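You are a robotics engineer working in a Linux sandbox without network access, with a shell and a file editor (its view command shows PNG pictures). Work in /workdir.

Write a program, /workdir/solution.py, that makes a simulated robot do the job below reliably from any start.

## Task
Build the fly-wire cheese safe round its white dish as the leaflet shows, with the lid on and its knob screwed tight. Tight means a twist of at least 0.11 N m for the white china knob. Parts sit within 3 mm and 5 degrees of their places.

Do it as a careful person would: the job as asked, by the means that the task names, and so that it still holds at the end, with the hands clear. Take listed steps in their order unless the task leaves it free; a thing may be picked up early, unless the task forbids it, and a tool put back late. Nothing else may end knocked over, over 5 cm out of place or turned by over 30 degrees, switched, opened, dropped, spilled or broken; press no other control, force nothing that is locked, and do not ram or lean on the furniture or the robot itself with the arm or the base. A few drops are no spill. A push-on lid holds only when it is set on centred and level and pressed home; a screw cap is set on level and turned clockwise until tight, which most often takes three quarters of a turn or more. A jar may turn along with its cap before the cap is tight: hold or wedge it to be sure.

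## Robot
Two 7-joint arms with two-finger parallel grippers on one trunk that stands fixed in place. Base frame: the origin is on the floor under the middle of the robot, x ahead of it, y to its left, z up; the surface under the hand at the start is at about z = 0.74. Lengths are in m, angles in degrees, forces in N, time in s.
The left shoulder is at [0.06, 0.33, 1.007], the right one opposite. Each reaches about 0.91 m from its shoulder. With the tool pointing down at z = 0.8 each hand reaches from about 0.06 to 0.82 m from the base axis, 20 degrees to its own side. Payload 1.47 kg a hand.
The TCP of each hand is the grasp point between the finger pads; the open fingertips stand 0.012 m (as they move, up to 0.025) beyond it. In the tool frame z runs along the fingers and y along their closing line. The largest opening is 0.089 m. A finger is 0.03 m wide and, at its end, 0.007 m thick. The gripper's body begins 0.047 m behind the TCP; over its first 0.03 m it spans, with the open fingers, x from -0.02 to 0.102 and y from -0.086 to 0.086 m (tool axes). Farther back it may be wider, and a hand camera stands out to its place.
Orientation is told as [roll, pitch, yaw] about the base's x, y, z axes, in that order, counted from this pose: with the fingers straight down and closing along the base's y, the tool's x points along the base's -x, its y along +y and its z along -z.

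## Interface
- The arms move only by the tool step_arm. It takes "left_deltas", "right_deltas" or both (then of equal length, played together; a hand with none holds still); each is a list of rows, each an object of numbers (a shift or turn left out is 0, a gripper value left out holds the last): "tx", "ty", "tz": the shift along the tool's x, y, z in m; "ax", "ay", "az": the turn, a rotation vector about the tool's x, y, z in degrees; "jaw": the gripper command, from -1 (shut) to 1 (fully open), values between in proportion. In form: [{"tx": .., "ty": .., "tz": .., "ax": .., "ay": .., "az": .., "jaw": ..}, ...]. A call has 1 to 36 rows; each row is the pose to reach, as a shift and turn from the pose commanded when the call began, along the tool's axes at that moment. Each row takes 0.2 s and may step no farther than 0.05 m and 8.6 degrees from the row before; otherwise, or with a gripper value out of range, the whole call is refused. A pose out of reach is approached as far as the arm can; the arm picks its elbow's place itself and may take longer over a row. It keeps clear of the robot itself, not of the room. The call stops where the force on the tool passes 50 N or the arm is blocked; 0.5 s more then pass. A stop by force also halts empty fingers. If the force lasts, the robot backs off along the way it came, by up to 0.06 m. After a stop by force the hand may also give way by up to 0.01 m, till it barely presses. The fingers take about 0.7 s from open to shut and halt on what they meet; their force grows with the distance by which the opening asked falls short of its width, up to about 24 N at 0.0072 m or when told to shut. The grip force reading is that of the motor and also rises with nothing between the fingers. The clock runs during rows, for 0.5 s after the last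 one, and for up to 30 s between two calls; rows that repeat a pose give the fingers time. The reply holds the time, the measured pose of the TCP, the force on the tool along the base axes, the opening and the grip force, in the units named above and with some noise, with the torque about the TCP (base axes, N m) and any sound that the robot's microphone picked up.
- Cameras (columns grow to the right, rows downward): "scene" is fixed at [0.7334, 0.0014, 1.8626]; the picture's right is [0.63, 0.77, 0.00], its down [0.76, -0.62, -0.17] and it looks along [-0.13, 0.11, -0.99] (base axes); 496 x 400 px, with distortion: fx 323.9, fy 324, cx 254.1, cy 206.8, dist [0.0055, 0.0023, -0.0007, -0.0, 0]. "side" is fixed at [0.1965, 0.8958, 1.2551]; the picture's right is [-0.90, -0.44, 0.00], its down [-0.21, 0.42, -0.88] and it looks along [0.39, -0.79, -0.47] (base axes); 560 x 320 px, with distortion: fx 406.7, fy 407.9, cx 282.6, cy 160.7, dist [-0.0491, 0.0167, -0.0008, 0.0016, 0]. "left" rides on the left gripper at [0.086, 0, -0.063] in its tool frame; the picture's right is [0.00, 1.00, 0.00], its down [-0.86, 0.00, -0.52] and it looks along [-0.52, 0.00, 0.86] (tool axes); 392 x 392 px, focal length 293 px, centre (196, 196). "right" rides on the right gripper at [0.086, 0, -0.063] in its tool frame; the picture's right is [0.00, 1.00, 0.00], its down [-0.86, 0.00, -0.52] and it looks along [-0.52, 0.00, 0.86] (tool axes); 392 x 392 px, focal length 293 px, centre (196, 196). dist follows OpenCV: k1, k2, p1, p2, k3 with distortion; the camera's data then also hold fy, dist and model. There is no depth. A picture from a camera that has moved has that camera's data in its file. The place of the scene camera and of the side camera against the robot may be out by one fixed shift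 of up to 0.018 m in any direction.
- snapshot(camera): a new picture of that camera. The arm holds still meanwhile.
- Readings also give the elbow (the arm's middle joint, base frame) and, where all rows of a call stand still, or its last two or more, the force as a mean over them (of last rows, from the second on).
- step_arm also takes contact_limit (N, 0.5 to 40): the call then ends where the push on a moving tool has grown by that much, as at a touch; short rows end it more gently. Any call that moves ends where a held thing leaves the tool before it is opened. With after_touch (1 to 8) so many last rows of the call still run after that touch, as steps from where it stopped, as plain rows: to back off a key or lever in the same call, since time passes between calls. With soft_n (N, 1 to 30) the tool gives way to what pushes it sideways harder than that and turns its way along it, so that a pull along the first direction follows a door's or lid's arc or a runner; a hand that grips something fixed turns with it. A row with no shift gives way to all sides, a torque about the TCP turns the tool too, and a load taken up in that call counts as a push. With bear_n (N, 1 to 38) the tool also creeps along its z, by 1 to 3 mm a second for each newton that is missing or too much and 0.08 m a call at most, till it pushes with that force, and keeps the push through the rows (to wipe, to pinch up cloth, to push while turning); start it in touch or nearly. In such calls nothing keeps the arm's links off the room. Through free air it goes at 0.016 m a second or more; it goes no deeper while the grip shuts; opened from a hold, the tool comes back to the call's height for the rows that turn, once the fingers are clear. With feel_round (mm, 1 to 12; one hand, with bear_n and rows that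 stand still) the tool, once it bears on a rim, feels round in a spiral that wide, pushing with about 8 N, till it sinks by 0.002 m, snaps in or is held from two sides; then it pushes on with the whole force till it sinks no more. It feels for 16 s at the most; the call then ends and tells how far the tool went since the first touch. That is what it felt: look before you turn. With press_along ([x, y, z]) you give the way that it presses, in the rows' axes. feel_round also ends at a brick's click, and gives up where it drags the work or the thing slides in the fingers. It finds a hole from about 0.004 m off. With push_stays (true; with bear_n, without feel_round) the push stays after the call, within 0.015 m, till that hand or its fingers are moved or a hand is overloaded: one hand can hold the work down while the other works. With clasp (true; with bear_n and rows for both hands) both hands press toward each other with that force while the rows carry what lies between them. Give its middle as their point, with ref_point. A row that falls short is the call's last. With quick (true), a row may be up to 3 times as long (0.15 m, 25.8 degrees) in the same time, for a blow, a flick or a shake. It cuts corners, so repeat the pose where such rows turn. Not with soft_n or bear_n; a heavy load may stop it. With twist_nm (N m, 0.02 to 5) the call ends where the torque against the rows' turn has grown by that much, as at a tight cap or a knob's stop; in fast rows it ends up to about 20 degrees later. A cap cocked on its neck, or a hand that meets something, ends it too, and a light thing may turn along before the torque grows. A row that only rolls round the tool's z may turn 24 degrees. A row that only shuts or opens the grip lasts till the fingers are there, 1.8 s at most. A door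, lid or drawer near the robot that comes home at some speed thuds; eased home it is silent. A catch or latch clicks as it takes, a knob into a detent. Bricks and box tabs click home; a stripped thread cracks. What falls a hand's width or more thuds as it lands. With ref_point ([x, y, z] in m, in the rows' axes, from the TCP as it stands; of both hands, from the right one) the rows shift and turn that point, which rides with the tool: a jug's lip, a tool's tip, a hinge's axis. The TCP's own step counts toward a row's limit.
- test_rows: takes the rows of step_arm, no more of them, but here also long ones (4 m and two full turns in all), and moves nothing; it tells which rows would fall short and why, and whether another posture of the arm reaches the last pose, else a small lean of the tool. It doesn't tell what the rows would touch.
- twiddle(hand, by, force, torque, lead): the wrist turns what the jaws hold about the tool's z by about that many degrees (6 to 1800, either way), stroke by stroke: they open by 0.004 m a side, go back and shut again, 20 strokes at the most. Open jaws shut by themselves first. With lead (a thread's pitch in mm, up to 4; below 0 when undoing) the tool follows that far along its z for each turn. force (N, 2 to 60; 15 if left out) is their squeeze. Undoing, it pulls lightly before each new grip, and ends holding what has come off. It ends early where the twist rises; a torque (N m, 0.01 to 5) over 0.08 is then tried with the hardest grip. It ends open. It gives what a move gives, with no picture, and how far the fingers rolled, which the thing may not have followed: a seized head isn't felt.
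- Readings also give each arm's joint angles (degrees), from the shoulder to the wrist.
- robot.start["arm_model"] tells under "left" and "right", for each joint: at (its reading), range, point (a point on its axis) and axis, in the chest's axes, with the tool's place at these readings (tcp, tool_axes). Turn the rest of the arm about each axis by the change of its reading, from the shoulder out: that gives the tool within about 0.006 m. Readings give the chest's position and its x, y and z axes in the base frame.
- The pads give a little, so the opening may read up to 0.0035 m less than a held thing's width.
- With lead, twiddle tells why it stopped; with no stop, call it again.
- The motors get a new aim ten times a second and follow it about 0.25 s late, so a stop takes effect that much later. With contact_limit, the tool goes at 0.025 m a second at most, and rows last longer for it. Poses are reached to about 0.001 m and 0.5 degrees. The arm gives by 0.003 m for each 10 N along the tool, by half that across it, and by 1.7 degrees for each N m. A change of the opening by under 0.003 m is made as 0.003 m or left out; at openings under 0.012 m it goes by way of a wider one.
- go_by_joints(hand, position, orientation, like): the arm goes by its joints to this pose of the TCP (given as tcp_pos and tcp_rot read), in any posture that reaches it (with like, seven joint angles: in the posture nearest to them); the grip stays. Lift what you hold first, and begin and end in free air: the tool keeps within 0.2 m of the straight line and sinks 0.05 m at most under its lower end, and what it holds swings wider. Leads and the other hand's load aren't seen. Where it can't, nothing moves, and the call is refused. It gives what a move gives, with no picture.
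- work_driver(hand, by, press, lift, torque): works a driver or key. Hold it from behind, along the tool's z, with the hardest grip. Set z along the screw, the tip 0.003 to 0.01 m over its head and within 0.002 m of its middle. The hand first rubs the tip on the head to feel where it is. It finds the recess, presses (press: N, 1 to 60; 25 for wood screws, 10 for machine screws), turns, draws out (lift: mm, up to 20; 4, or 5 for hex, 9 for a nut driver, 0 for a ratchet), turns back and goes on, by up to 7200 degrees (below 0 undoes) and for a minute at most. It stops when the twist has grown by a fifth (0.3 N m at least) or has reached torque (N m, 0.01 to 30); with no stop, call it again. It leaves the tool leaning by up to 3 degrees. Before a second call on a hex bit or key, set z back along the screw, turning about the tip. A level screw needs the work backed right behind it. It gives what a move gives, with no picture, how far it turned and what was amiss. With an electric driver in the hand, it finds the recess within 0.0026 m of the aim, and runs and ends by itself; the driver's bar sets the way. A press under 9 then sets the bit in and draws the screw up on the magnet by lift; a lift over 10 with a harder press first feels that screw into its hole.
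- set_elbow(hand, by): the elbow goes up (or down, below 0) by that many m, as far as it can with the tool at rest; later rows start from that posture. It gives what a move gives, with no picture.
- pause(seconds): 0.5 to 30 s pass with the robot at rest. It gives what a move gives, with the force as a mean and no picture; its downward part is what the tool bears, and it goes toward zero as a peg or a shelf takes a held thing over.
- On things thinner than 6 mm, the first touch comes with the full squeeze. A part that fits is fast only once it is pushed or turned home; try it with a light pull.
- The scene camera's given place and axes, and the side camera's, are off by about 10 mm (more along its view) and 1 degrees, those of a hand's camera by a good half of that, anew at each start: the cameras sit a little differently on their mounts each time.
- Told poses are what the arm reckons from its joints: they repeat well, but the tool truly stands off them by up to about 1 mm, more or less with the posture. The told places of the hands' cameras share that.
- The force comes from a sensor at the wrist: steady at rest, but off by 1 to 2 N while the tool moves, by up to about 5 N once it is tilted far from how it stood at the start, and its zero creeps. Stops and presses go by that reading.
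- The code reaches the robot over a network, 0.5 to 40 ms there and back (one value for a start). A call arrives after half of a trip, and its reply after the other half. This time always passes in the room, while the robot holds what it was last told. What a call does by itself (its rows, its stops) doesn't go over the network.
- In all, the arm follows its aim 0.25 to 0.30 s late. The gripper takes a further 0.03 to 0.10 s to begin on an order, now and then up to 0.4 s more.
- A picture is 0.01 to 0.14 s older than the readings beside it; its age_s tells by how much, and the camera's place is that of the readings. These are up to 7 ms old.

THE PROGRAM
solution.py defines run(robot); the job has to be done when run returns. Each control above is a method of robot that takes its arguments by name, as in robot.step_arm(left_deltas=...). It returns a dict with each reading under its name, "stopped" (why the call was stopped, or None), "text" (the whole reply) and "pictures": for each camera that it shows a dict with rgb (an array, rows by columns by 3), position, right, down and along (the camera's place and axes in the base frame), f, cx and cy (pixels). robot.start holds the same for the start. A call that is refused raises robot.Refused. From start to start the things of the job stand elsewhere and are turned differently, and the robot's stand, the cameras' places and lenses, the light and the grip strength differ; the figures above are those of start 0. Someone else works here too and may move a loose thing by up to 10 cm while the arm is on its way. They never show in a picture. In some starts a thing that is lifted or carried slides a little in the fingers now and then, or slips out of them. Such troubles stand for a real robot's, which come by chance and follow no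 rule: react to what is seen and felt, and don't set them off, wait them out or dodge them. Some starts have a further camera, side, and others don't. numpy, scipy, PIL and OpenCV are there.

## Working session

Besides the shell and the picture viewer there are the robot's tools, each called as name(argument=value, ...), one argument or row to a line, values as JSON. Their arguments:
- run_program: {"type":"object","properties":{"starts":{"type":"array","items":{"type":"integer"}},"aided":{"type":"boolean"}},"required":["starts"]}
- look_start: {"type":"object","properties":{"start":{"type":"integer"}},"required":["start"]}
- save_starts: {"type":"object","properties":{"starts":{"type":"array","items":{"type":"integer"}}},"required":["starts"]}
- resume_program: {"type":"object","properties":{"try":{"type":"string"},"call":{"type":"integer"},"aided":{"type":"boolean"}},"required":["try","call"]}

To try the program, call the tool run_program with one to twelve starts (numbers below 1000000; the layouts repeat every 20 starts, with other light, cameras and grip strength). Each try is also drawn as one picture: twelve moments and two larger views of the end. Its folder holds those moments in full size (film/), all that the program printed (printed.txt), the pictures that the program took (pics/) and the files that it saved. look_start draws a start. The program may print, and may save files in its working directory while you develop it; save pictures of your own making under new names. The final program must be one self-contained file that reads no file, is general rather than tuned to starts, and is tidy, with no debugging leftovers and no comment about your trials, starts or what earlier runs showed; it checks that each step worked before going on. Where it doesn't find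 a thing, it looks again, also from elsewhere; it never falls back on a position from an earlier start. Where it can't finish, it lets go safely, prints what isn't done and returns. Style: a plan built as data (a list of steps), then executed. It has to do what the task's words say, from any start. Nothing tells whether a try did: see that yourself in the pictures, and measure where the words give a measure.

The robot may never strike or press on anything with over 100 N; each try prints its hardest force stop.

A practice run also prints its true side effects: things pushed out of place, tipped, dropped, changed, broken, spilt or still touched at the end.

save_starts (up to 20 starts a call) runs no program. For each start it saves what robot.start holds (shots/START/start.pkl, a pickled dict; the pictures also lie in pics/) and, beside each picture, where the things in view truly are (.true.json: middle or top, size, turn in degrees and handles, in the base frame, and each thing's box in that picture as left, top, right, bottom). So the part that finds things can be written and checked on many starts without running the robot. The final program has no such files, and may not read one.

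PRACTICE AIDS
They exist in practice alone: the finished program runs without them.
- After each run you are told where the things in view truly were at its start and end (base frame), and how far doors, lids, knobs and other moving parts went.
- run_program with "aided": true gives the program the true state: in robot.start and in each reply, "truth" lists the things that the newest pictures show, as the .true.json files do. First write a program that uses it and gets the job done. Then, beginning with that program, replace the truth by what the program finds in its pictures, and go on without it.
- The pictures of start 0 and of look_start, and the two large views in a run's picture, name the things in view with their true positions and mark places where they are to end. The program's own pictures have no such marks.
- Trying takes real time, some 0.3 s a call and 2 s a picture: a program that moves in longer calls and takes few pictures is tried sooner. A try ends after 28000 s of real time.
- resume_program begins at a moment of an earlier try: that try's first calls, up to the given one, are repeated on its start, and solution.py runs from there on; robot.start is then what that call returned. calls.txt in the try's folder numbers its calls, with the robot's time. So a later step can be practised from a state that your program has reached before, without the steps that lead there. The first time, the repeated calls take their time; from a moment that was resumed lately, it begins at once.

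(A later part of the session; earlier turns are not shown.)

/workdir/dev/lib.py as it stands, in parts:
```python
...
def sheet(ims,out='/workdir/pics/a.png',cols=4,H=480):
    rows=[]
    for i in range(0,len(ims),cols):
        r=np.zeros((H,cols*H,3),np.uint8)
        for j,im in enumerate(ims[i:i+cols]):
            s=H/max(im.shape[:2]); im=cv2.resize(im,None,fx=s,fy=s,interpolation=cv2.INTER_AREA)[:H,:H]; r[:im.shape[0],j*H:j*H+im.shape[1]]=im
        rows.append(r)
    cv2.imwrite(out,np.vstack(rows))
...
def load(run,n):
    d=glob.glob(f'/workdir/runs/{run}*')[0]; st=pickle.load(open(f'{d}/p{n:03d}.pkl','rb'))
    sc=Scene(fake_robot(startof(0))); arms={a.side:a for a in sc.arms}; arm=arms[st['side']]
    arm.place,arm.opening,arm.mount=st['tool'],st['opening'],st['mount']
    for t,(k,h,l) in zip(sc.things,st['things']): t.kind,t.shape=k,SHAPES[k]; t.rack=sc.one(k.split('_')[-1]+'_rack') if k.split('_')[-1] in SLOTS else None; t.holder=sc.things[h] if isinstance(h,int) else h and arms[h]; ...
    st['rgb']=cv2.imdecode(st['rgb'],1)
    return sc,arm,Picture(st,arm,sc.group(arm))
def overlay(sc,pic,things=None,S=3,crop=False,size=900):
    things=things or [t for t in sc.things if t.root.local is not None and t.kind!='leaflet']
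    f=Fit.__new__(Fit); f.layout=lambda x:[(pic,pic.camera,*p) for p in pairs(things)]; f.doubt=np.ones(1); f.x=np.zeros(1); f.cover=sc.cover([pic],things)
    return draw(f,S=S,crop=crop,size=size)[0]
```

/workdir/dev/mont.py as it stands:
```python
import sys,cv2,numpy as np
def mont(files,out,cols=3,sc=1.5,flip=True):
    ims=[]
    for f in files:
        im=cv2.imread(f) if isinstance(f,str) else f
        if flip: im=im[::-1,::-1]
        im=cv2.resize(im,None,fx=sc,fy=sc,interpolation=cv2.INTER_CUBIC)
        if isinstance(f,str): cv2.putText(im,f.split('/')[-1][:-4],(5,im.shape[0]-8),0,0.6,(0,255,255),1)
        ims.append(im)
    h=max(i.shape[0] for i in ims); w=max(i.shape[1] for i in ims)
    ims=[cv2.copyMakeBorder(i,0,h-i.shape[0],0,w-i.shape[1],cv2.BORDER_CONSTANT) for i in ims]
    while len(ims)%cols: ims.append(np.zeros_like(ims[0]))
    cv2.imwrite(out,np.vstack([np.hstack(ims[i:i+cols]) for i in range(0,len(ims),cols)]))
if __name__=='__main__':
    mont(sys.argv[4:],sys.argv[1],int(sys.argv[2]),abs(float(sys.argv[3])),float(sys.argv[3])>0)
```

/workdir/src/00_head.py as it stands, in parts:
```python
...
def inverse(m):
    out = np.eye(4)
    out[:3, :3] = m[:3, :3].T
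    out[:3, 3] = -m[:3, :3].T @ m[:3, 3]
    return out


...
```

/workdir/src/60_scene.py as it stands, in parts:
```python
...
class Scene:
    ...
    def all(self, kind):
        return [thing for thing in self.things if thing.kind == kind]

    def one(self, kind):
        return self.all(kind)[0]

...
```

```bash
cd /workdir; cat src/90_plan.py src/50_arm.py; grep -v "^[0-9]* *p[0-9]" runs/054_start117/log.txt | head -80; cat runs/054_start117/printed.txt | head -30; cat dev/expQ.py
```

```text
# ----------------------------------------------------------------------------------------- steps

STROKE, THREAD, TIGHT = 260, 0.001, 0.18


def bring_base_near(scene):
    """Slides the empty base to where its seats are easy to reach, if that is worth it."""
    base, movable = scene.one("base"), [scene.one(kind) for kind in ("frame", "lid", "knob", "dish")]
    places, costs, in_the_way = slides(scene, base, np.arange(-9, 10) * 0.02, (0, -15, 15, -30, 30), movable)
    costs += ease_of_building(scene, places)
    for i in sorted(np.argsort(costs)[:25], key=lambda i: costs[i] + ease_of_fetching(scene, places[i], in_the_way[i])):
        if np.allclose(places[i], base.place):
            return
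        if np.isfinite(shove_grip(scene, base, places[i])[0]):
            for thing in in_the_way[i]:
                set_aside(scene, thing, [(base.shape, place) for place in between(base.place, places[i], (0.5, 1))])
            return shove(scene, base, places[i])


def bring_panels_near(scene):
    """Draws the panel rack a little nearer if its farthest panel is hard to reach."""
    rack, how = scene.one("panel_rack"), HANDLING["panel"]
    panels = nearest_first([panel for panel in scene.all("panel") if panel.holder is rack])
    if not panels or min(grip_costs(scene, arm, panels[-1]).min() for arm in scene.arms) < 2.5:
        return
    places, costs, _ = slides(scene, rack, np.arange(-8, 9) * 0.005, (0, -8, 8, -15, 15, -22, 22))
    tools = (places @ panels[-1].local)[:, None] @ how.grips
    reach = [effort(arm, [tools @ pose(z=-VIEW_BACK), pose(z=LIFT) @ tools]) for arm in scene.arms]
    costs += 3 * np.min(reach + how.costs, (0, 2))
    costs[~np.less([apart(place, scene.homes[rack]) for place in places], (0.043, 23)).all(1)] = np.inf
    if np.isfinite(costs.min()) and not np.allclose(places[costs.argmin()], rack.place):
        shove(scene, panels[0], places[costs.argmin()])


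def supposing(thing, place, test):
    """The outcome of a test with a thing supposed to lie at another place."""
    kept, thing.holder, thing.local = (thing.holder, thing.local), None, place
    outcome = test()
    thing.holder, thing.local = kept
    return outcome


def set_aside(scene, thing, reserved=(), serves=lambda: True):
    """Moves a part to a free spot on the table that `serves`."""
    spots = (spot for spot in free_spots(scene, thing, thing.place, reserved) if supposing(thing, spot, serves))
    for spot in spots:
        goals = spot @ HANDLING[thing.kind].turns
        if np.isfinite(choose(scene, thing, goals)[0]):
            pick_up(scene, thing, lambda: goals)
            return set_down(scene, thing, chain([spot], spots))
    raise Trouble(f"no free spot was found for the {thing.kind}")


def fetch(scene, thing, goals, upright):
    """Picks a thing up for its goals; if no grip serves at both ends, it is first set down nearer."""
    def serves():
        return np.isfinite(choose(scene, thing, goals(), upright)[0])

    if thing.holder is None and not serves():
        set_aside(scene, thing, serves=serves)
    pick_up(scene, thing, goals, upright)


def stand_up(scene, thing):
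    """Stands a toppled part in its rack again."""
    fetch(scene, thing, lambda: thing.rack.place @ free_slots(scene, thing), upright=True)
    insert(scene, thing, thing.rack, free_slots(scene, thing), RACK_ENTRY)
    thing.right()


def fit_part(scene, kind):
    """Puts the next part of a kind into the farthest of its free seats."""
    for thing in scene.all("lying_" + kind):
        stand_up(scene, thing)
    how = HANDLING[kind]
    holder = scene.one(how.holder)
    loose = nearest_first([thing for thing in scene.all(kind) if thing.seat is None])
    thing = next((thing for thing in loose if thing.holder is not thing.rack), loose[0])
    shoulder = min(SHOULDERS.values(), key=lambda shoulder: np.linalg.norm(shoulder - thing.place[:3, 3]))
    seat = max(free_seats(scene, kind), key=lambda i: np.linalg.norm((holder.place @ how.seats[i])[:3, 3] - shoulder))
    fetch(scene, thing, lambda: holder.place @ how.seats[seat] @ how.turns, upright=kind == "knob")
    arm = thing.holder
    insert(scene, thing, holder, how.seats[seat] @ how.turns, how.entry)
    check_seated(scene, arm, thing)
    thing.seat = seat


def screw_knob(scene):
    """Turns the knob down its stud, stroke by stroke, and then tight."""
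    knob, how = scene.one("knob"), HANDLING["knob"]

    def wound_back():
        costs = [np.median(grip_costs(scene, arm, knob)[how.upright]) for arm in scene.arms]
        arm, grip = scene.arms[np.argmin(costs)], how.grips[how.upright][0]
        wrist = SENSES[arm.side][6] * solve(arm.side, knob.place @ grip)[0][0, 6]
        return min(costs), arm, grip @ pose(yaw=-STROKE / 2 - wrist)

    arm, grip = take(scene, knob, wound_back)
    arm.roll(90, 15, bear_n=3, twist_nm=0.1)
    tight = False
    for _ in range(14):
        free = arm.roll(STROKE / 2 - arm.wrist, 10, 0.0007, twist_nm=0.06)
        sunk = (arm.wrist + STROKE / 2) / 360 * THREAD
        knob.local = shifted(knob.local, -min(sunk, knob.local[2, 3] - BOSS_TOP) * UP)
        tight = not free and tighten(arm)
        if tight:
            break
        arm.jaws(0.042)
        arm.roll(-STROKE / 2 - arm.wrist, 22)
        arm.slide(knob.place @ grip)
        arm.jaws(0)
    let_go(arm, knob, knob.holder, knob.place)
    if not tight:
        raise Trouble("the knob has not come tight")
    check_seated(scene, arm, knob)


def tighten(arm):
    """Turns on in small steps; tells whether the twist has come to that of a tight knob."""
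    twists = [0.0]
    while arm.wrist < 160 and len(twists) < 25 and min(twists[-2:]) < TIGHT:
        arm.play([{"az": 1.0}] + [{"az": 2.0}] * 3, arm.aim @ pose(yaw=2))
        twists.append(arm.torque[2])
    return min(twists[-2:]) >= TIGHT


def clear_hands(scene):
    for arm in scene.arms:
        park(scene, arm)


def empty_hands(scene):
    """Puts back what the hands hold; where that fails, it first looks over the table."""
    for thing in filter(None, [held(scene, arm) for arm in scene.arms]):
        try:
            put_back(scene, thing)
        except Trouble:
            survey(scene)
            if isinstance(thing.holder, Arm):
                put_back(scene, thing)


def let_go_safely(scene):
    """Puts back what the hands hold, or else sets it on the table, and takes them clear."""
    try:
        empty_hands(scene)
    except Trouble:
        for thing in filter(None, [held(scene, arm) for arm in scene.arms]):
            set_down(scene, thing, free_spots(scene, thing, thing.place))
    clear_hands(scene)


PLAN = [
    ("find the parts", survey),
    ("bring the panels within reach", bring_panels_near),
    ("set the base within reach", bring_base_near),
    ("put the dish into the recess", fit_part, "dish"),
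    *[(f"stand post {number} in the base", fit_part, "post") for number in range(1, 5)],
    ("see that the panels are still within reach", bring_panels_near),
    *[(f"slide panel {number} into the grooves", fit_part, "panel") for number in range(1, 5)],
    ("set the top frame on the pegs", fit_part, "frame"),
    ("put the lid on", fit_part, "lid"),
    ("set the knob on its stud", fit_part, "knob"),
    ("screw the knob tight", screw_knob),
    ("take the hands clear", clear_hands),
]


def carry_out(robot, scene, title, action, *arguments, attempts=5):
    """Does a step; after a trouble it empties the hands, looks round and tries again. Tells if it is done."""
    for attempt in range(attempts):
        try:
            if attempt and action is not survey:
                empty_hands(scene)
                survey(scene)
            action(scene, *arguments)
            return True
        except (Trouble, robot.Refused) as trouble:
            print(f"{title}: {trouble}")
    return False


def run(robot):
    scene = Scene(robot)
    for number, step in enumerate(PLAN):
        if not carry_out(robot, scene, *step):
            carry_out(robot, scene, "let go safely", let_go_safely, attempts=2)
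            print("Not done: " + "; ".join(title for title, *_ in PLAN[number:]))
            return
    print("The cheese safe is built and its knob is tight.")
# ------------------------------------------------------------------------------------------ arms

class Arm:
    """One arm: its readings, the pose that it was last told to take and its camera's place on the tool."""

    def __init__(self, robot, side):
        self.robot, self.side, self.mount = robot, side, MOUNT
        self.parking = np.array(PARKING, float)
        self.read(robot.start)
        self.aim = self.place

    def read(self, reply):
        roll, pitch, yaw = reply[self.side + "_tcp_rot"]
        self.place = pose(*reply[self.side + "_tcp_pos"], yaw, pitch, roll) @ DOWN
        self.joints, self.force, self.torque = (np.array(reply[f"{self.side}_{name}"], float)
                                                for name in ("joint angles", "contact_force", "wrist_torque"))
        self.opening, self.stopped = reply[self.side + "_opening"], reply.get("stopped")

    @property
    def wrist(self):
        """The last joint's angle, counted about the tool's z."""
        return SENSES[self.side][6] * self.joints[6]

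    def play(self, rows, goal, **options):
        """Plays rows that lead to `goal`; tells whether they ran to their end."""
        self.read(self.robot.step_arm(**{self.side + "_deltas": rows}, **options))
        arrived = not self.stopped and "bear_n" not in options and apart(self.place, goal)[0] < 0.005
        self.aim = goal if arrived else self.place
        return arrived

    def slide(self, goal, step=0.02, turn=6.0, **options):
        """Moves straight to a pose; tells whether it got there."""
        way = inverse(self.aim) @ goal
        twist = Rotation.from_matrix(way[:3, :3]).as_rotvec(degrees=True)
        count = int(np.clip(np.ceil(max(np.linalg.norm(way[:3, 3]) / step, np.linalg.norm(twist) / turn)), 1, 36))
        rows = [dict(zip(("tx", "ty", "tz", "ax", "ay", "az"), map(float, np.r_[way[:3, 3], twist] * (i + 1) / count)))
                for i in range(count)]
        return self.play(rows, goal, **options)

    def roll(self, angle, step, sink=0.0, **options):
        """Turns about the tool's z while it advances along it."""
        count = max(1, int(np.ceil(abs(angle) / step)))
        rows = [{"az": float(angle * (i + 1) / count), "tz": float(sink * (i + 1) / count)} for i in range(count)]
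        return self.play(rows, self.aim @ pose(z=sink, yaw=angle), **options)

    def bear(self, force, **options):
        """Presses straight down."""
        self.play([{}] * 8, self.aim, bear_n=force, press_along=(-self.aim[2, :3]).tolist(), **options)

    def swing(self, joints):
        """Goes to a posture by the joints or, where that is refused, along the same way in rows."""
        goal = link_frames(self.side, joints)[-1][0]
        angles = Rotation.from_matrix((goal @ DOWN)[:3, :3]).as_euler("xyz", degrees=True)
        for _ in range(3):
            try:
                self.read(self.robot.go_by_joints(hand=self.side, position=goal[:3, 3].tolist(),
                                                  orientation=angles.tolist(), like=list(map(float, joints))))
            except self.robot.Refused:
                for tool in link_frames(self.side, np.linspace(self.joints, joints, 8))[-1][1:]:
                    self.slide(tool)
                    if self.stopped:
                        break
            self.aim = self.place if self.stopped else goal
            if self.stopped or np.abs(self.joints - joints).max() < 15:
                break

    def jaws(self, opening):
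        self.play([{"jaw": float(np.clip(2 * opening / WIDEST - 1, -1, 1))}] * 2, self.aim)

    def rest(self, seconds=0.5):
        self.read(self.robot.pause(seconds=seconds))

    def snapshot(self):
        self.rest()
        return self.robot.snapshot(camera=self.side)["pictures"][self.side]
795   survey 
843   tip_up [616.8 145.4 849.7 111.3  81.   20. ] slope 48
847   take RAISED Trouble('the panel was not gripped')
847   stand_up RAISED Trouble('the panel was not gripped')
881   survey 
881   stand_up RAISED Trouble('no free spot was found for the lying_panel')
924   survey 
924   stand_up RAISED Trouble('no free spot was found for the lying_panel')
970   survey 
970   stand_up RAISED Trouble('no free spot was found for the lying_panel')
1015   survey 
1015   stand_up RAISED Trouble('no free spot was found for the lying_panel')
   match p1 lying_panel 0.00 [600. 100.   0.] 0 0
   match p1 panel 0.00 [600. 100.   0.] 0 0
   match p1 lying_panel 0.96 [624. 124.  21.] -102 3
panel: the panel was not gripped
   match p8 lying_panel 0.96 [631. 123.  21.] -104 3
panel: no free spot was found for the lying_panel
   match p14 lying_panel 0.95 [631. 123.  22.] -104 3
panel: no free spot was found for the lying_panel
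   match p20 lying_panel 0.96 [631. 123.  21.] -104 3
panel: no free spot was found for the lying_panel
   match p26 lying_panel 0.97 [632. 123.  20.] -104 2
panel: no free spot was found for the lying_panel
False
def run(robot):
    sc = Scene(robot); base = sc.one('base'); rack = sc.one('panel_rack')
    for t, i in [(sc.one('dish'), 0), *zip(sc.all('post'), range(4))]:
        t.holder, t.local, t.seat = base, HANDLING[t.kind].seats[i], i
    p = sc.all('panel')[3]; p.holder, p.local, p.fallen = None, pose(0.6, 0.1, TABLE), True
    for t in sc.all('panel')[:3]: t.holder, t.local = base, HANDLING['panel'].seats[0]
    for k, at in dict(base=(0.59, -0.084, YAW), frame=None).items():
        if at: sc.one(k).local = pose(*at[:2], TABLE, at[2])
    order = sorted(range(4), key=lambda i: -(base.place @ HANDLING['panel'].seats[i])[0, 3])
    for t, i in zip(sc.all('panel')[:3], order): t.local, t.seat = HANDLING['panel'].seats[i], i
    survey(sc)
    print(carry_out(robot, sc, 'panel', fit_part, 'panel')); clear_hands(sc)
_bm = Scene.best_match
def bm(self, p, t):
    r = _bm(self, p, t); m = r[1]; print(f'   match p{p[0].n} {t.kind} {r[0]:.2f}', ((m[:3, 3] - TABLE * UP) * 1e3).round(), round(yaw_of(m)), round(lean_of(m))); return r
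Scene.best_match = bm
traced('stand_up'); traced('tip_up', lambda r, arm, p, g: f"{p6(arm.place)} slope {np.degrees(np.arccos(abs(g[2, 1]))):.0f}")
```

```bash
cd /workdir; ls runs/054_start117 runs/054_start117/pics | head -80; sed -n 495,545p runs/054_start117/calls.txt | cut -c1-220; cat src/10_shapes.py | sed -n 100,217p
```

```text
runs/054_start117:
calls.txt
film
film.png
log.txt
p001.pkl
p002.pkl
p003.pkl
p004.pkl
p005.pkl
p006.pkl
p007.pkl
p008.pkl
p009.pkl
p010.pkl
p011.pkl
p012.pkl
p013.pkl
p014.pkl
p015.pkl
p016.pkl
p017.pkl
p018.pkl
p019.pkl
p020.pkl
p021.pkl
p022.pkl
p023.pkl
p024.pkl
p025.pkl
p026.pkl
p027.pkl
p028.pkl
p029.pkl
p030.pkl
p031.pkl
pics
printed.txt
solution.py

runs/054_start117/pics:
534_left.json
534_left.png
537_left.json
537_left.png
540_left.json
540_left.png
545_right.json
545_right.png
548_right.json
548_right.png
551_right.json
551_right.png
557_right.json
557_right.png
574_left.json
574_left.png
577_left.json
577_left.png
580_left.json
580_left.png
586_right.json
586_right.png
589_right.json
589_right.png
592_right.json
592_right.png
597_left.json
597_left.png
600_left.json
600_left.png
603_left.json
603_left.png
608_right.json
608_right.png
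612_right.json
612_right.png
615_right.json
615_right.png
620_left.json
495 786.6 s snapshot
496 789.1 s go_by_joints
497 790.1 s pause
498 790.1 s snapshot
499 794.4 s go_by_joints
500 795.4 s pause
501 795.4 s snapshot
502 826.8 s step_arm
503 828.9 s go_by_joints
504 831.6 s go_by_joints
505 832.6 s pause
506 832.6 s snapshot
507 833.7 s step_arm
508 836.2 s step_arm
509 837.4 s step_arm
510 838.5 s step_arm
511 839.6 s step_arm
512 840.9 s step_arm
513 842.0 s step_arm
514 843.2 s step_arm
515 844.5 s step_arm
516 845.8 s step_arm
517 847.1 s step_arm
518 848.1 s step_arm
519 848.9 s go_by_joints
520 851.6 s go_by_joints
521 853.8 s go_by_joints
522 854.8 s pause
523 854.8 s snapshot
524 858.1 s go_by_joints
525 859.1 s pause
526 859.1 s snapshot
527 863.4 s go_by_joints
528 864.4 s pause
529 864.4 s snapshot
530 865.8 s step_arm
531 868.6 s go_by_joints
532 870.8 s go_by_joints
533 871.8 s pause
534 871.8 s snapshot
535 874.3 s go_by_joints
536 875.3 s pause
537 875.3 s snapshot
538 880.4 s go_by_joints
539 881.4 s pause
540 881.4 s snapshot
541 894.6 s step_arm
542 897.5 s go_by_joints
543 898.9 s go_by_joints
544 899.9 s pause
545 899.9 s snapshot
            point = np.c_[radius * np.cos(angle), radius * np.sin(angle), height]
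            normal = np.c_[out * np.cos(angle), out * np.sin(angle), up]
            points.append(point[np.abs(cosine) < 1])
            ways.append(unit(np.cross(normal, eye - point))[np.abs(cosine) < 1])
        return np.concatenate(points), np.concatenate(ways)


BASE_TOP, RECESS_DEPTH, RECESS_RADIUS, PITCH = 0.022, 0.006, 0.0305, 0.072
POST_LENGTH, TENON, PEG = 0.105, 0.016, 0.01
PANEL_HALF, PANEL_HEIGHT, BEVEL = 0.0665, 0.1045, 0.00135
FRAME_TOP, PLUG, PLATE_TOP, BOSS_TOP, STUD_TOP = 0.014, 0.007, 0.015, 0.027, 0.039
DISH_RADIUS, DISH_TOP = 0.0472, 0.0282
CORNERS = [(-PITCH, -PITCH), (PITCH, -PITCH), (PITCH, PITCH), (-PITCH, PITCH)]
RACK_ENTRY = 0.016
SLOTS = {"post": [pose(x, 0, 0.022) for x in (-0.081, -0.027, 0.027, 0.081)],
         "panel": [pose(0, y, 0.006) for y in (-0.069, -0.023, 0.023, 0.069)]}
# A part that has toppled is known by a shape of its own; this is its upright frame within that shape.
TOPPLED = {"post": pose(-POST_LENGTH / 2, 0, 0.01, pitch=90), "panel": pose(0, PANEL_HEIGHT / 2, 0.003, roll=90)}


def make_shapes():
    base = Shape("oak").prism(rectangle(0.09, 0.09), 0, BASE_TOP).block(0.09, 0.09, 0, BASE_TOP)
    base.prism(circle(RECESS_RADIUS, 32)[::-1], BASE_TOP - RECESS_DEPTH, BASE_TOP)
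    frame = Shape("oak").prism(rectangle(0.085, 0.085), 0, FRAME_TOP).prism(rectangle(0.06, 0.06)[::-1], 0, FRAME_TOP)
    for x, y in CORNERS:
        base.spacing = 0.002
        base.prism(rectangle(0.0062, 0.0062, x, y)[::-1], 0, BASE_TOP)
        frame.prism(circle(0.0038, 8, x, y)[::-1], 0, FRAME_TOP)
    for side in (-0.0725, 0.0725):
        frame.block(0.085, 0.0125, 0, FRAME_TOP, y=side).block(0.0125, 0.085, 0, FRAME_TOP, x=side)

    half, groove, floor = 0.01, 0.0036, 0.005
    section = [(-half, -half), (half, -half), (half, -groove), (floor, -groove), (floor, groove), (half, groove),
               (half, half), (groove, half), (groove, floor), (-groove, floor), (-groove, half), (-half, half)]
    post = Shape("oak", 0.0015, 0.0002).prism(section, 0, POST_LENGTH, "top foot")
    post.prism(rectangle(0.0058, 0.0058), -TENON, 0, "foot")
    post.spacing = 0.006
    post.prism(section, 0, POST_LENGTH, "sides").block(half, half, 0, POST_LENGTH)
    post.flank([(0.0035, POST_LENGTH + 0.001), (0.0035, POST_LENGTH + 0.007), (0.002, POST_LENGTH + PEG)])
    post.block(0.003, 0.003, POST_LENGTH, POST_LENGTH + PEG).block(0.0058, 0.0058, -TENON, 0)

    lying_post = Shape("oak", 0.003, 0.0002).prism(rectangle(POST_LENGTH / 2, half), 0, 2 * half, "top foot sides")
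    lying_post.block(POST_LENGTH / 2, half, 0, 2 * half).spacing = 0.001
    for sign, length, width, brim in ((-1, TENON, 0.0058, 0.0058), (1, PEG, 0.003, 0)):
        x = sign * (POST_LENGTH + length) / 2
        lying_post.prism(rectangle(length / 2, width, x), half - width, half + brim)
        lying_post.block(length / 2, width, half - width, half + width, x)

    thick = 0.003
    panel = Shape("green", 0.004, 0.0008).block(PANEL_HALF, thick, 0, PANEL_HEIGHT)
    for y in (-thick, thick):
        for z, up in ((0, -1), (PANEL_HEIGHT, 1)):
            panel.edge((-PANEL_HALF, y, z), (PANEL_HALF, y, z), 2 * thick * up * UP, (0, 30 * y, 0))
    panel.prism(rectangle(PANEL_HALF, thick), 0, PANEL_HEIGHT, "sides")
    for sign in (-1, 1):
        panel.spacing = 0.0005
        for x in (PANEL_HALF - BEVEL, 0.05475, 0.0534):
            panel.mark((sign * x, -thick, PANEL_HEIGHT), (sign * x, thick, PANEL_HEIGHT), (-sign * 0.025, 0, 0.1))
        x, z = sign * PANEL_HALF, PANEL_HEIGHT - BEVEL
        panel.spacing = 0.00015
        panel.mark((x, -thick, z), (x, thick, z), (sign * 0.1, 0, -0.25))
        panel.mark((x, -thick, BEVEL), (x, thick, BEVEL), (sign * 0.1, 0, 0))

    hx, hy, bar = PANEL_HALF, PANEL_HEIGHT / 2, 0.012
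    lying_panel = Shape("green", 0.004, 0.0008, smooth=True).prism(rectangle(hx, hy), 0, 2 * thick, "top foot")
    lying_panel.prism(rectangle(hx - bar, hy - bar)[::-1], thick, 2 * thick, "top foot")
    for sign in (-1, 1):
        lying_panel.block(hx, bar / 2, 0, 2 * thick, y=sign * (hy - bar / 2))
        lying_panel.block(bar / 2, hy, 0, 2 * thick, x=sign * (hx - bar / 2))

    lid = Shape("green", 0.004, 0.0015, smooth=True).prism(rectangle(0.075, 0.075), PLUG, PLATE_TOP, "top foot")
    lid.flank([(0.012, PLATE_TOP + 0.001), (0.012, BOSS_TOP - 0.001)])
    lid.flank([(0.003, BOSS_TOP + 0.001), (0.003, STUD_TOP - 0.002)])
    lid.block(0.075, 0.075, PLUG, PLATE_TOP).block(0.059, 0.059, 0, PLUG)
    lid.block(0.009, 0.009, PLATE_TOP, BOSS_TOP).block(0.002, 0.002, BOSS_TOP, STUD_TOP)

    dish = Shape("white", rounding=0, hollow=True).prism(circle(DISH_RADIUS, 48), 0.008, DISH_TOP)
    dish.prism(circle(0.0253, 24), -0.02, 0.0064)
    dish.block(0.021, 0.021, 0, 0.008).disc(DISH_RADIUS - 0.001, 0.008, DISH_TOP)

    knob = Shape("white", 0.002, 0.0005).prism(circle(0.0109, 32), 0, 0.0145, "foot")
    knob.prism(circle(0.016, 40), 0.0157, 0.0214, "foot").flank([(0.0109, 0.001), (0.0109, 0.012)])
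    dome = [(0.0163 * np.cos(a) ** 0.68, 0.0214 + 0.008 * np.sin(a) ** 0.92) for a in np.linspace(0, 1.5, 40)]
    knob.flank([(0.016, 0.0167)] + dome).block(0.008, 0.008, 0, 0.0145).disc(0.0155, 0.0145, 0.025)

    post_rack = Shape("brown", 0.005).prism(rectangle(0.1, 0.03), 0, 0.022).block(0.1, 0.03, 0, 0.022)
    panel_rack = Shape("brown", 0.005).prism(rectangle(0.08, 0.085), 0, 0.02).block(0.08, 0.085, 0, 0.02)
    leaflet = Shape("paper")
    for height in np.arange(0.01, 0.27, 0.02):
        leaflet.block(0.0075, 0.21, height - 0.01, height + 0.01, x=0.7 * height)
    safe = Shape("green").block(0.082, 0.082, 0, BASE_TOP + POST_LENGTH + FRAME_TOP)
    return dict(base=base, frame=frame, post=post, panel=panel, lid=lid, dish=dish, knob=knob, safe=safe,
                lying_post=lying_post, lying_panel=lying_panel, post_rack=post_rack, panel_rack=panel_rack,
                leaflet=leaflet)


SHAPES = make_shapes()
WIDEST = 0.0887


def fingertip(opening):
    """How far the fingertips stand beyond the TCP."""
    return np.interp(opening, [0, 0.012, 0.025, 0.04, 0.06, 0.075, WIDEST],
                     [0.0245, 0.0253, 0.0253, 0.0242, 0.0213, 0.0174, 0.0123])


def finger_shape(opening):
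    """The two fingers, in the tool's frame."""
    shape, tip, half = Shape("black", 0.0015, 0), fingertip(opening), opening / 2
    for sign in (-1, 1):
        inner, outer, inward = sign * half, sign * (half + 0.0069), (0, -sign * 0.03, 0)
        shape.edge((-0.014, inner, tip - 0.036), (-0.014, inner, tip - 0.005), inward, (-0.03, 0, 0))
        shape.edge((-0.01, inner, tip - 0.002), (0.01, inner, tip - 0.002), inward, 0.03 * UP)
        shape.edge((0.0165, outer, tip - 0.016), (0.0165, outer, tip - 0.004), (0.03, 0, 0), (0, sign * 0.03, 0))
        shape.block(0.0168, 0.0042, tip - 0.046, tip + 0.002, y=sign * (half + 0.0034))
        shape.block(0.012, 0.004, tip - 0.05, tip - 0.004, y=sign * (half + 0.01))
        shape.block(0.02, 0.014, tip - 0.065, tip - 0.042, y=sign * (half + 0.016))
    return shape
```

```bash
cd /workdir; cat dev/dbg.py; cat dev/lib.py; ls runs/054_start117/film
```

```text
import pickle, time
np.set_printoptions(precision=1, suppress=True, linewidth=200)
DBG = dict(n=0, t=0, truth={}, log=open('log.txt', 'w', buffering=1))
def say(*a): print(f"{DBG['t']:.0f}", *a, file=DBG['log'])
def lean_of(m): return np.degrees(np.arccos(np.clip(m[2, 2], -1, 1)))
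def p6(m): return np.r_[m[:3, 3] * 1e3, Rotation.from_matrix(m[:3, :3]).as_rotvec(degrees=True)]
_read = Arm.read
def read(self, r):
    _read(self, r); DBG['t'] = r['time']; self.reply = r
    snd = [l for l in r.get('text', '').split('\n') if 'sound' in l or 'heard' in l]
    if self.stopped or snd: say('   stop', self.side[0], str(self.stopped)[:70], self.place[:3, 3] * 1e3, 'F', self.force, *snd)
Arm.read = read
_look = Scene.look
def look(self, arm):
    p = _look(self, arm); DBG['n'] += 1; p.n = DBG['n']
    st = dict(rgb=p.rgb, f=p.focal, cx=p.centre[0] + .5, cy=p.centre[1] + .5, side=arm.side, tool=p.tool, opening=arm.opening, mount=arm.mount,
              things=[(t.kind, self.things.index(t.holder) if isinstance(t.holder, Thing) else t.holder and t.holder.side, t.local) for t in self.things])
    st['rgb'] = cv2.imencode('.png', p.rgb)[1]; pickle.dump(st, open(f"p{p.n:03d}.pkl", 'wb')); return p
Scene.look = look
_measure = Scene.measure
def measure(self, pictures, thing, doubt, pivot=None, search=True, by=None):
    f = _measure(self, pictures, thing, doubt, pivot, search, by); d = np.asarray(doubt, float); x = np.zeros(6); x[d > 0] = f.x
    if thing.kind != 'leaflet': say(f"   p{pictures[0].n} {thing.kind}{'@hand' if isinstance(thing.holder, Arm) else '/' + by[0].kind if by else ''} {f.support:.2f}/{f.count}", (x * [1e3, 1e3, 1e3, 1, 1, 1])[d > 0])
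    return f
Scene.measure = measure
def traced(name, after=lambda r, *a: ''):
    fn = globals()[name]
    def w(*a, **k):
        try: r = fn(*a, **k)
        except Exception as e: say(' ', name, 'RAISED', repr(e)[:200]); raise
        say(' ', name, after(r, *a)); return r
    globals()[name] = w
traced('take', lambda r, sc, t, c: f"{t.kind} {r[0].side} tilt {180 - lean_of(r[1]):.0f} w={r[0].opening * 1e3:.1f} at {t.place[:2, 3] * 1e3} q={r[0].joints.round()}")
traced('lower', lambda r, arm, t, goal, e: f"above {r * 1e3:.1f} err {p6(inverse(goal) @ t.place)} F {arm.force}")
traced('shove', lambda r, sc, h, place: f"{h.root.kind} miss {p6(inverse(place) @ h.root.place)}")
traced('tighten', lambda r, arm: f"{r} wrist {arm.wrist:.0f} T {arm.torque * 100}")
traced('measure_in_hand', lambda r, sc, p, t, *a: f"{t.kind} {r} p{p.n} {p6(t.local)}")
traced("insert"); traced('check_seated'); traced('survey')
_roll = Arm.roll
def roll(self, *a, **k):
    r = _roll(self, *a, **k); say('   roll', round(a[0]), r, f'wrist {self.wrist:.0f} z {self.place[2, 3] * 1e3:.1f} w {self.opening * 1e3:.1f}', 'F', self.force, 'T', self.torque * 100); return r
Arm.roll = roll
_init = Scene.__init__
def init(self, robot): _init(self, robot); DBG['scene'] = self
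Scene.__init__ = init
_bear = Arm.bear
def bear(self, *a, **k):
    _bear(self, *a, **k); say('   bear', a, k, self.place[:3, 3] * 1e3, self.force)
Arm.bear = bear
def announce(title, action):
    def w(*a): say('==', title); return action(*a)
    return globals()['survey'] if action.__name__ == 'survey' else w
PLAN = [(t, announce(t, a), *r) for t, a, *r in PLAN]
import glob,pickle,json,sys,time,types
for _f in sorted(glob.glob('/workdir/src/*.py')): exec(compile(open(_f).read(),_f,'exec'))
from mont import mont
def lean_of(m): return np.degrees(np.arccos(np.clip(m[2, 2], -1, 1)))
np.set_printoptions(precision=4,suppress=True,linewidth=170)
def fake_robot(r): return types.SimpleNamespace(start=r)
def oldpic(f,arm):
    r=pickle.load(open('/workdir/runs/'+f+'.pkl','rb')); arm.read(r['last'])
    return Picture(r['pictures'][arm.side],arm)
def draw(fit,S=3,crop=True,gamma=0.75,size=620):
    ims={}
    for pic,px,n,_ in fit.lines():
        if id(pic) not in ims: ims[id(pic)]=[cv2.resize((255*(pic.rgb[:,:,::-1]/255.)**gamma).astype(np.uint8),None,fx=S,fy=S,interpolation=cv2.INTER_CUBIC),[]]
        im,al=ims[id(pic)]; al+=list(px)
        for p in px: cv2.circle(im,tuple(int(v) for v in np.round((p+.5)*S-.5)),1,(0,0,255),-1)
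    out=[]
    for im,al in ims.values():
        if crop and al:
            lo=np.maximum((np.min(al,0)-12)*S,0).astype(int); hi=((np.max(al,0)+12)*S).astype(int); im=im[lo[1]:hi[1],lo[0]:hi[0]]
        f=min(1,size/max(im.shape)); out.append(cv2.resize(im,None,fx=f,fy=f,interpolation=cv2.INTER_AREA))
    return out
def sheet(ims,out='/workdir/pics/a.png',cols=4,H=480):
    rows=[]
    for i in range(0,len(ims),cols):
        r=np.zeros((H,cols*H,3),np.uint8)
        for j,im in enumerate(ims[i:i+cols]):
            s=H/max(im.shape[:2]); im=cv2.resize(im,None,fx=s,fy=s,interpolation=cv2.INTER_AREA)[:H,:H]; r[:im.shape[0],j*H:j*H+im.shape[1]]=im
        rows.append(r)
    cv2.imwrite(out,np.vstack(rows))
def rdir(s): return f"{'014' if s<10 else '015'}_start{s}"
def startof(s): return pickle.load(open(f'/workdir/runs/{rdir(s)}/start.pkl','rb'))
def kind_of(n): return ('post_rack' if n=='post rack' else 'panel_rack' if n=='panel rack' else 'post' if 'post' in n else 'panel' if 'panel' in n else 'base' if 'base' in n else 'frame' if 'frame' in n else 'lid' if 'lid' in n else 'dish' if 'dish' in n else 'knob' if 'knob' in n else n)
def truth(s):
    out={}
    for t in startof(s)['truth']: out.setdefault(kind_of(t['name']),[]).append(pose(*t['centre'][:2],TABLE,t.get('yaw',0)))
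    return out
def load(run,n):
    d=glob.glob(f'/workdir/runs/{run}*')[0]; st=pickle.load(open(f'{d}/p{n:03d}.pkl','rb'))
    sc=Scene(fake_robot(startof(0))); arms={a.side:a for a in sc.arms}; arm=arms[st['side']]
    arm.place,arm.opening,arm.mount=st['tool'],st['opening'],st['mount']
    for t,(k,h,l) in zip(sc.things,st['things']): t.kind,t.shape=k,SHAPES[k]; t.rack=sc.one(k.split('_')[-1]+'_rack') if k.split('_')[-1] in SLOTS else None; t.holder=sc.things[h] if isinstance(h,int) else h and arms[h]; t.local=l
    st['rgb']=cv2.imdecode(st['rgb'],1)
    return sc,arm,Picture(st,arm,sc.group(arm))
def overlay(sc,pic,things=None,S=3,crop=False,size=900):
    things=things or [t for t in sc.things if t.root.local is not None and t.kind!='leaflet']
    f=Fit.__new__(Fit); f.layout=lambda x:[(pic,pic.camera,*p) for p in pairs(things)]; f.doubt=np.ones(1); f.x=np.zeros(1); f.cover=sc.cover([pic],things)
    return draw(f,S=S,crop=crop,size=size)[0]
00_0s.png
01_52s.png
02_91s.png
03_115s.png
04_168s.png
05_239s.png
06_336s.png
07_464s.png
08_642s.png
09_758s.png
10_918s.png
11_1029s.png
```

View /workdir/runs/054_start117/film.png

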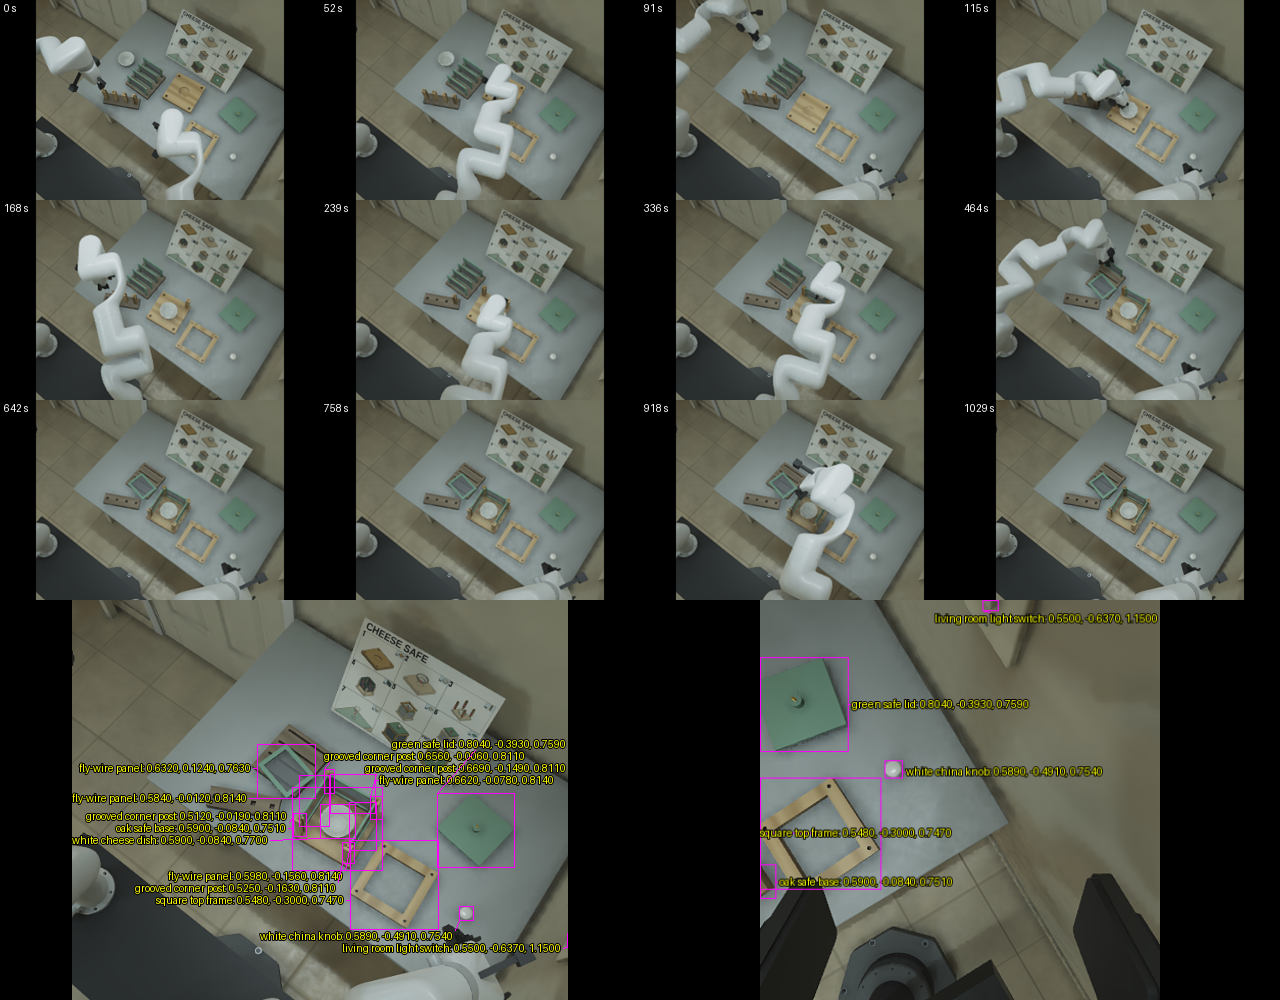

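```bash
cd /workdir/dev; cat > /tmp/v.py <<'E'
from lib import *
ims=[]
sc,arm,pic=load('054',7); ims.append(overlay(sc,pic))
p=sc.all('lying_panel')[0]; print(p.place, arm.place)
rack=sc.one('panel_rack'); print(inverse(rack.place)@p.place)
sc,arm,pic=load('054',9); ims.append(overlay(sc,pic))
sheet(ims,cols=2,H=640)
E
cp /tmp/v.py v.py; python3 v.py; grep -n "p7 " ../runs/054_start117/log.txt; sed -n '/p7 /,/take RAISED/p' ../runs/054_start117/log.txt | tail -12
```

```text
[[-0.2106  0.9769  0.0376  0.6244]
 [-0.9772 -0.2092 -0.0374  0.1239]
 [-0.0286 -0.0447  0.9986  0.7608]
 [ 0.      0.      0.      1.    ]] [[ 0.369   0.7507  0.548   0.5517]
 [ 0.9134 -0.1839 -0.3632  0.1753]
 [-0.1719  0.6345 -0.7535  0.8243]
 [ 0.      0.      0.      1.    ]]
[[-0.1975  0.9796  0.0381 -0.0483]
 [-0.9799 -0.1961 -0.0369 -0.0154]
 [-0.0286 -0.0447  0.9986  0.0208]
 [ 0.      0.      0.      1.    ]]
439:833    p7 lying_panel 0.47/211 [-2.6 -1.7  1.7  1.3  0.8 -0.4]
440:833    p7 lying_panel 0.55/208 [ 1.6  0.6  1.6  0.1 -1.   2.7]
441:833    p7 lying_panel 0.54/209 [-2.3  0.6  1.7  0.  -1.4  2.8]
833    p7 lying_panel 0.47/211 [-2.6 -1.7  1.7  1.3  0.8 -0.4]
833    p7 lying_panel 0.55/208 [ 1.6  0.6  1.6  0.1 -1.   2.7]
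833    p7 lying_panel 0.54/209 [-2.3  0.6  1.7  0.  -1.4  2.8]
843   tip_up [616.8 145.4 849.7 111.3  81.   20. ] slope 48
847   take RAISED Trouble('the panel was not gripped')
```

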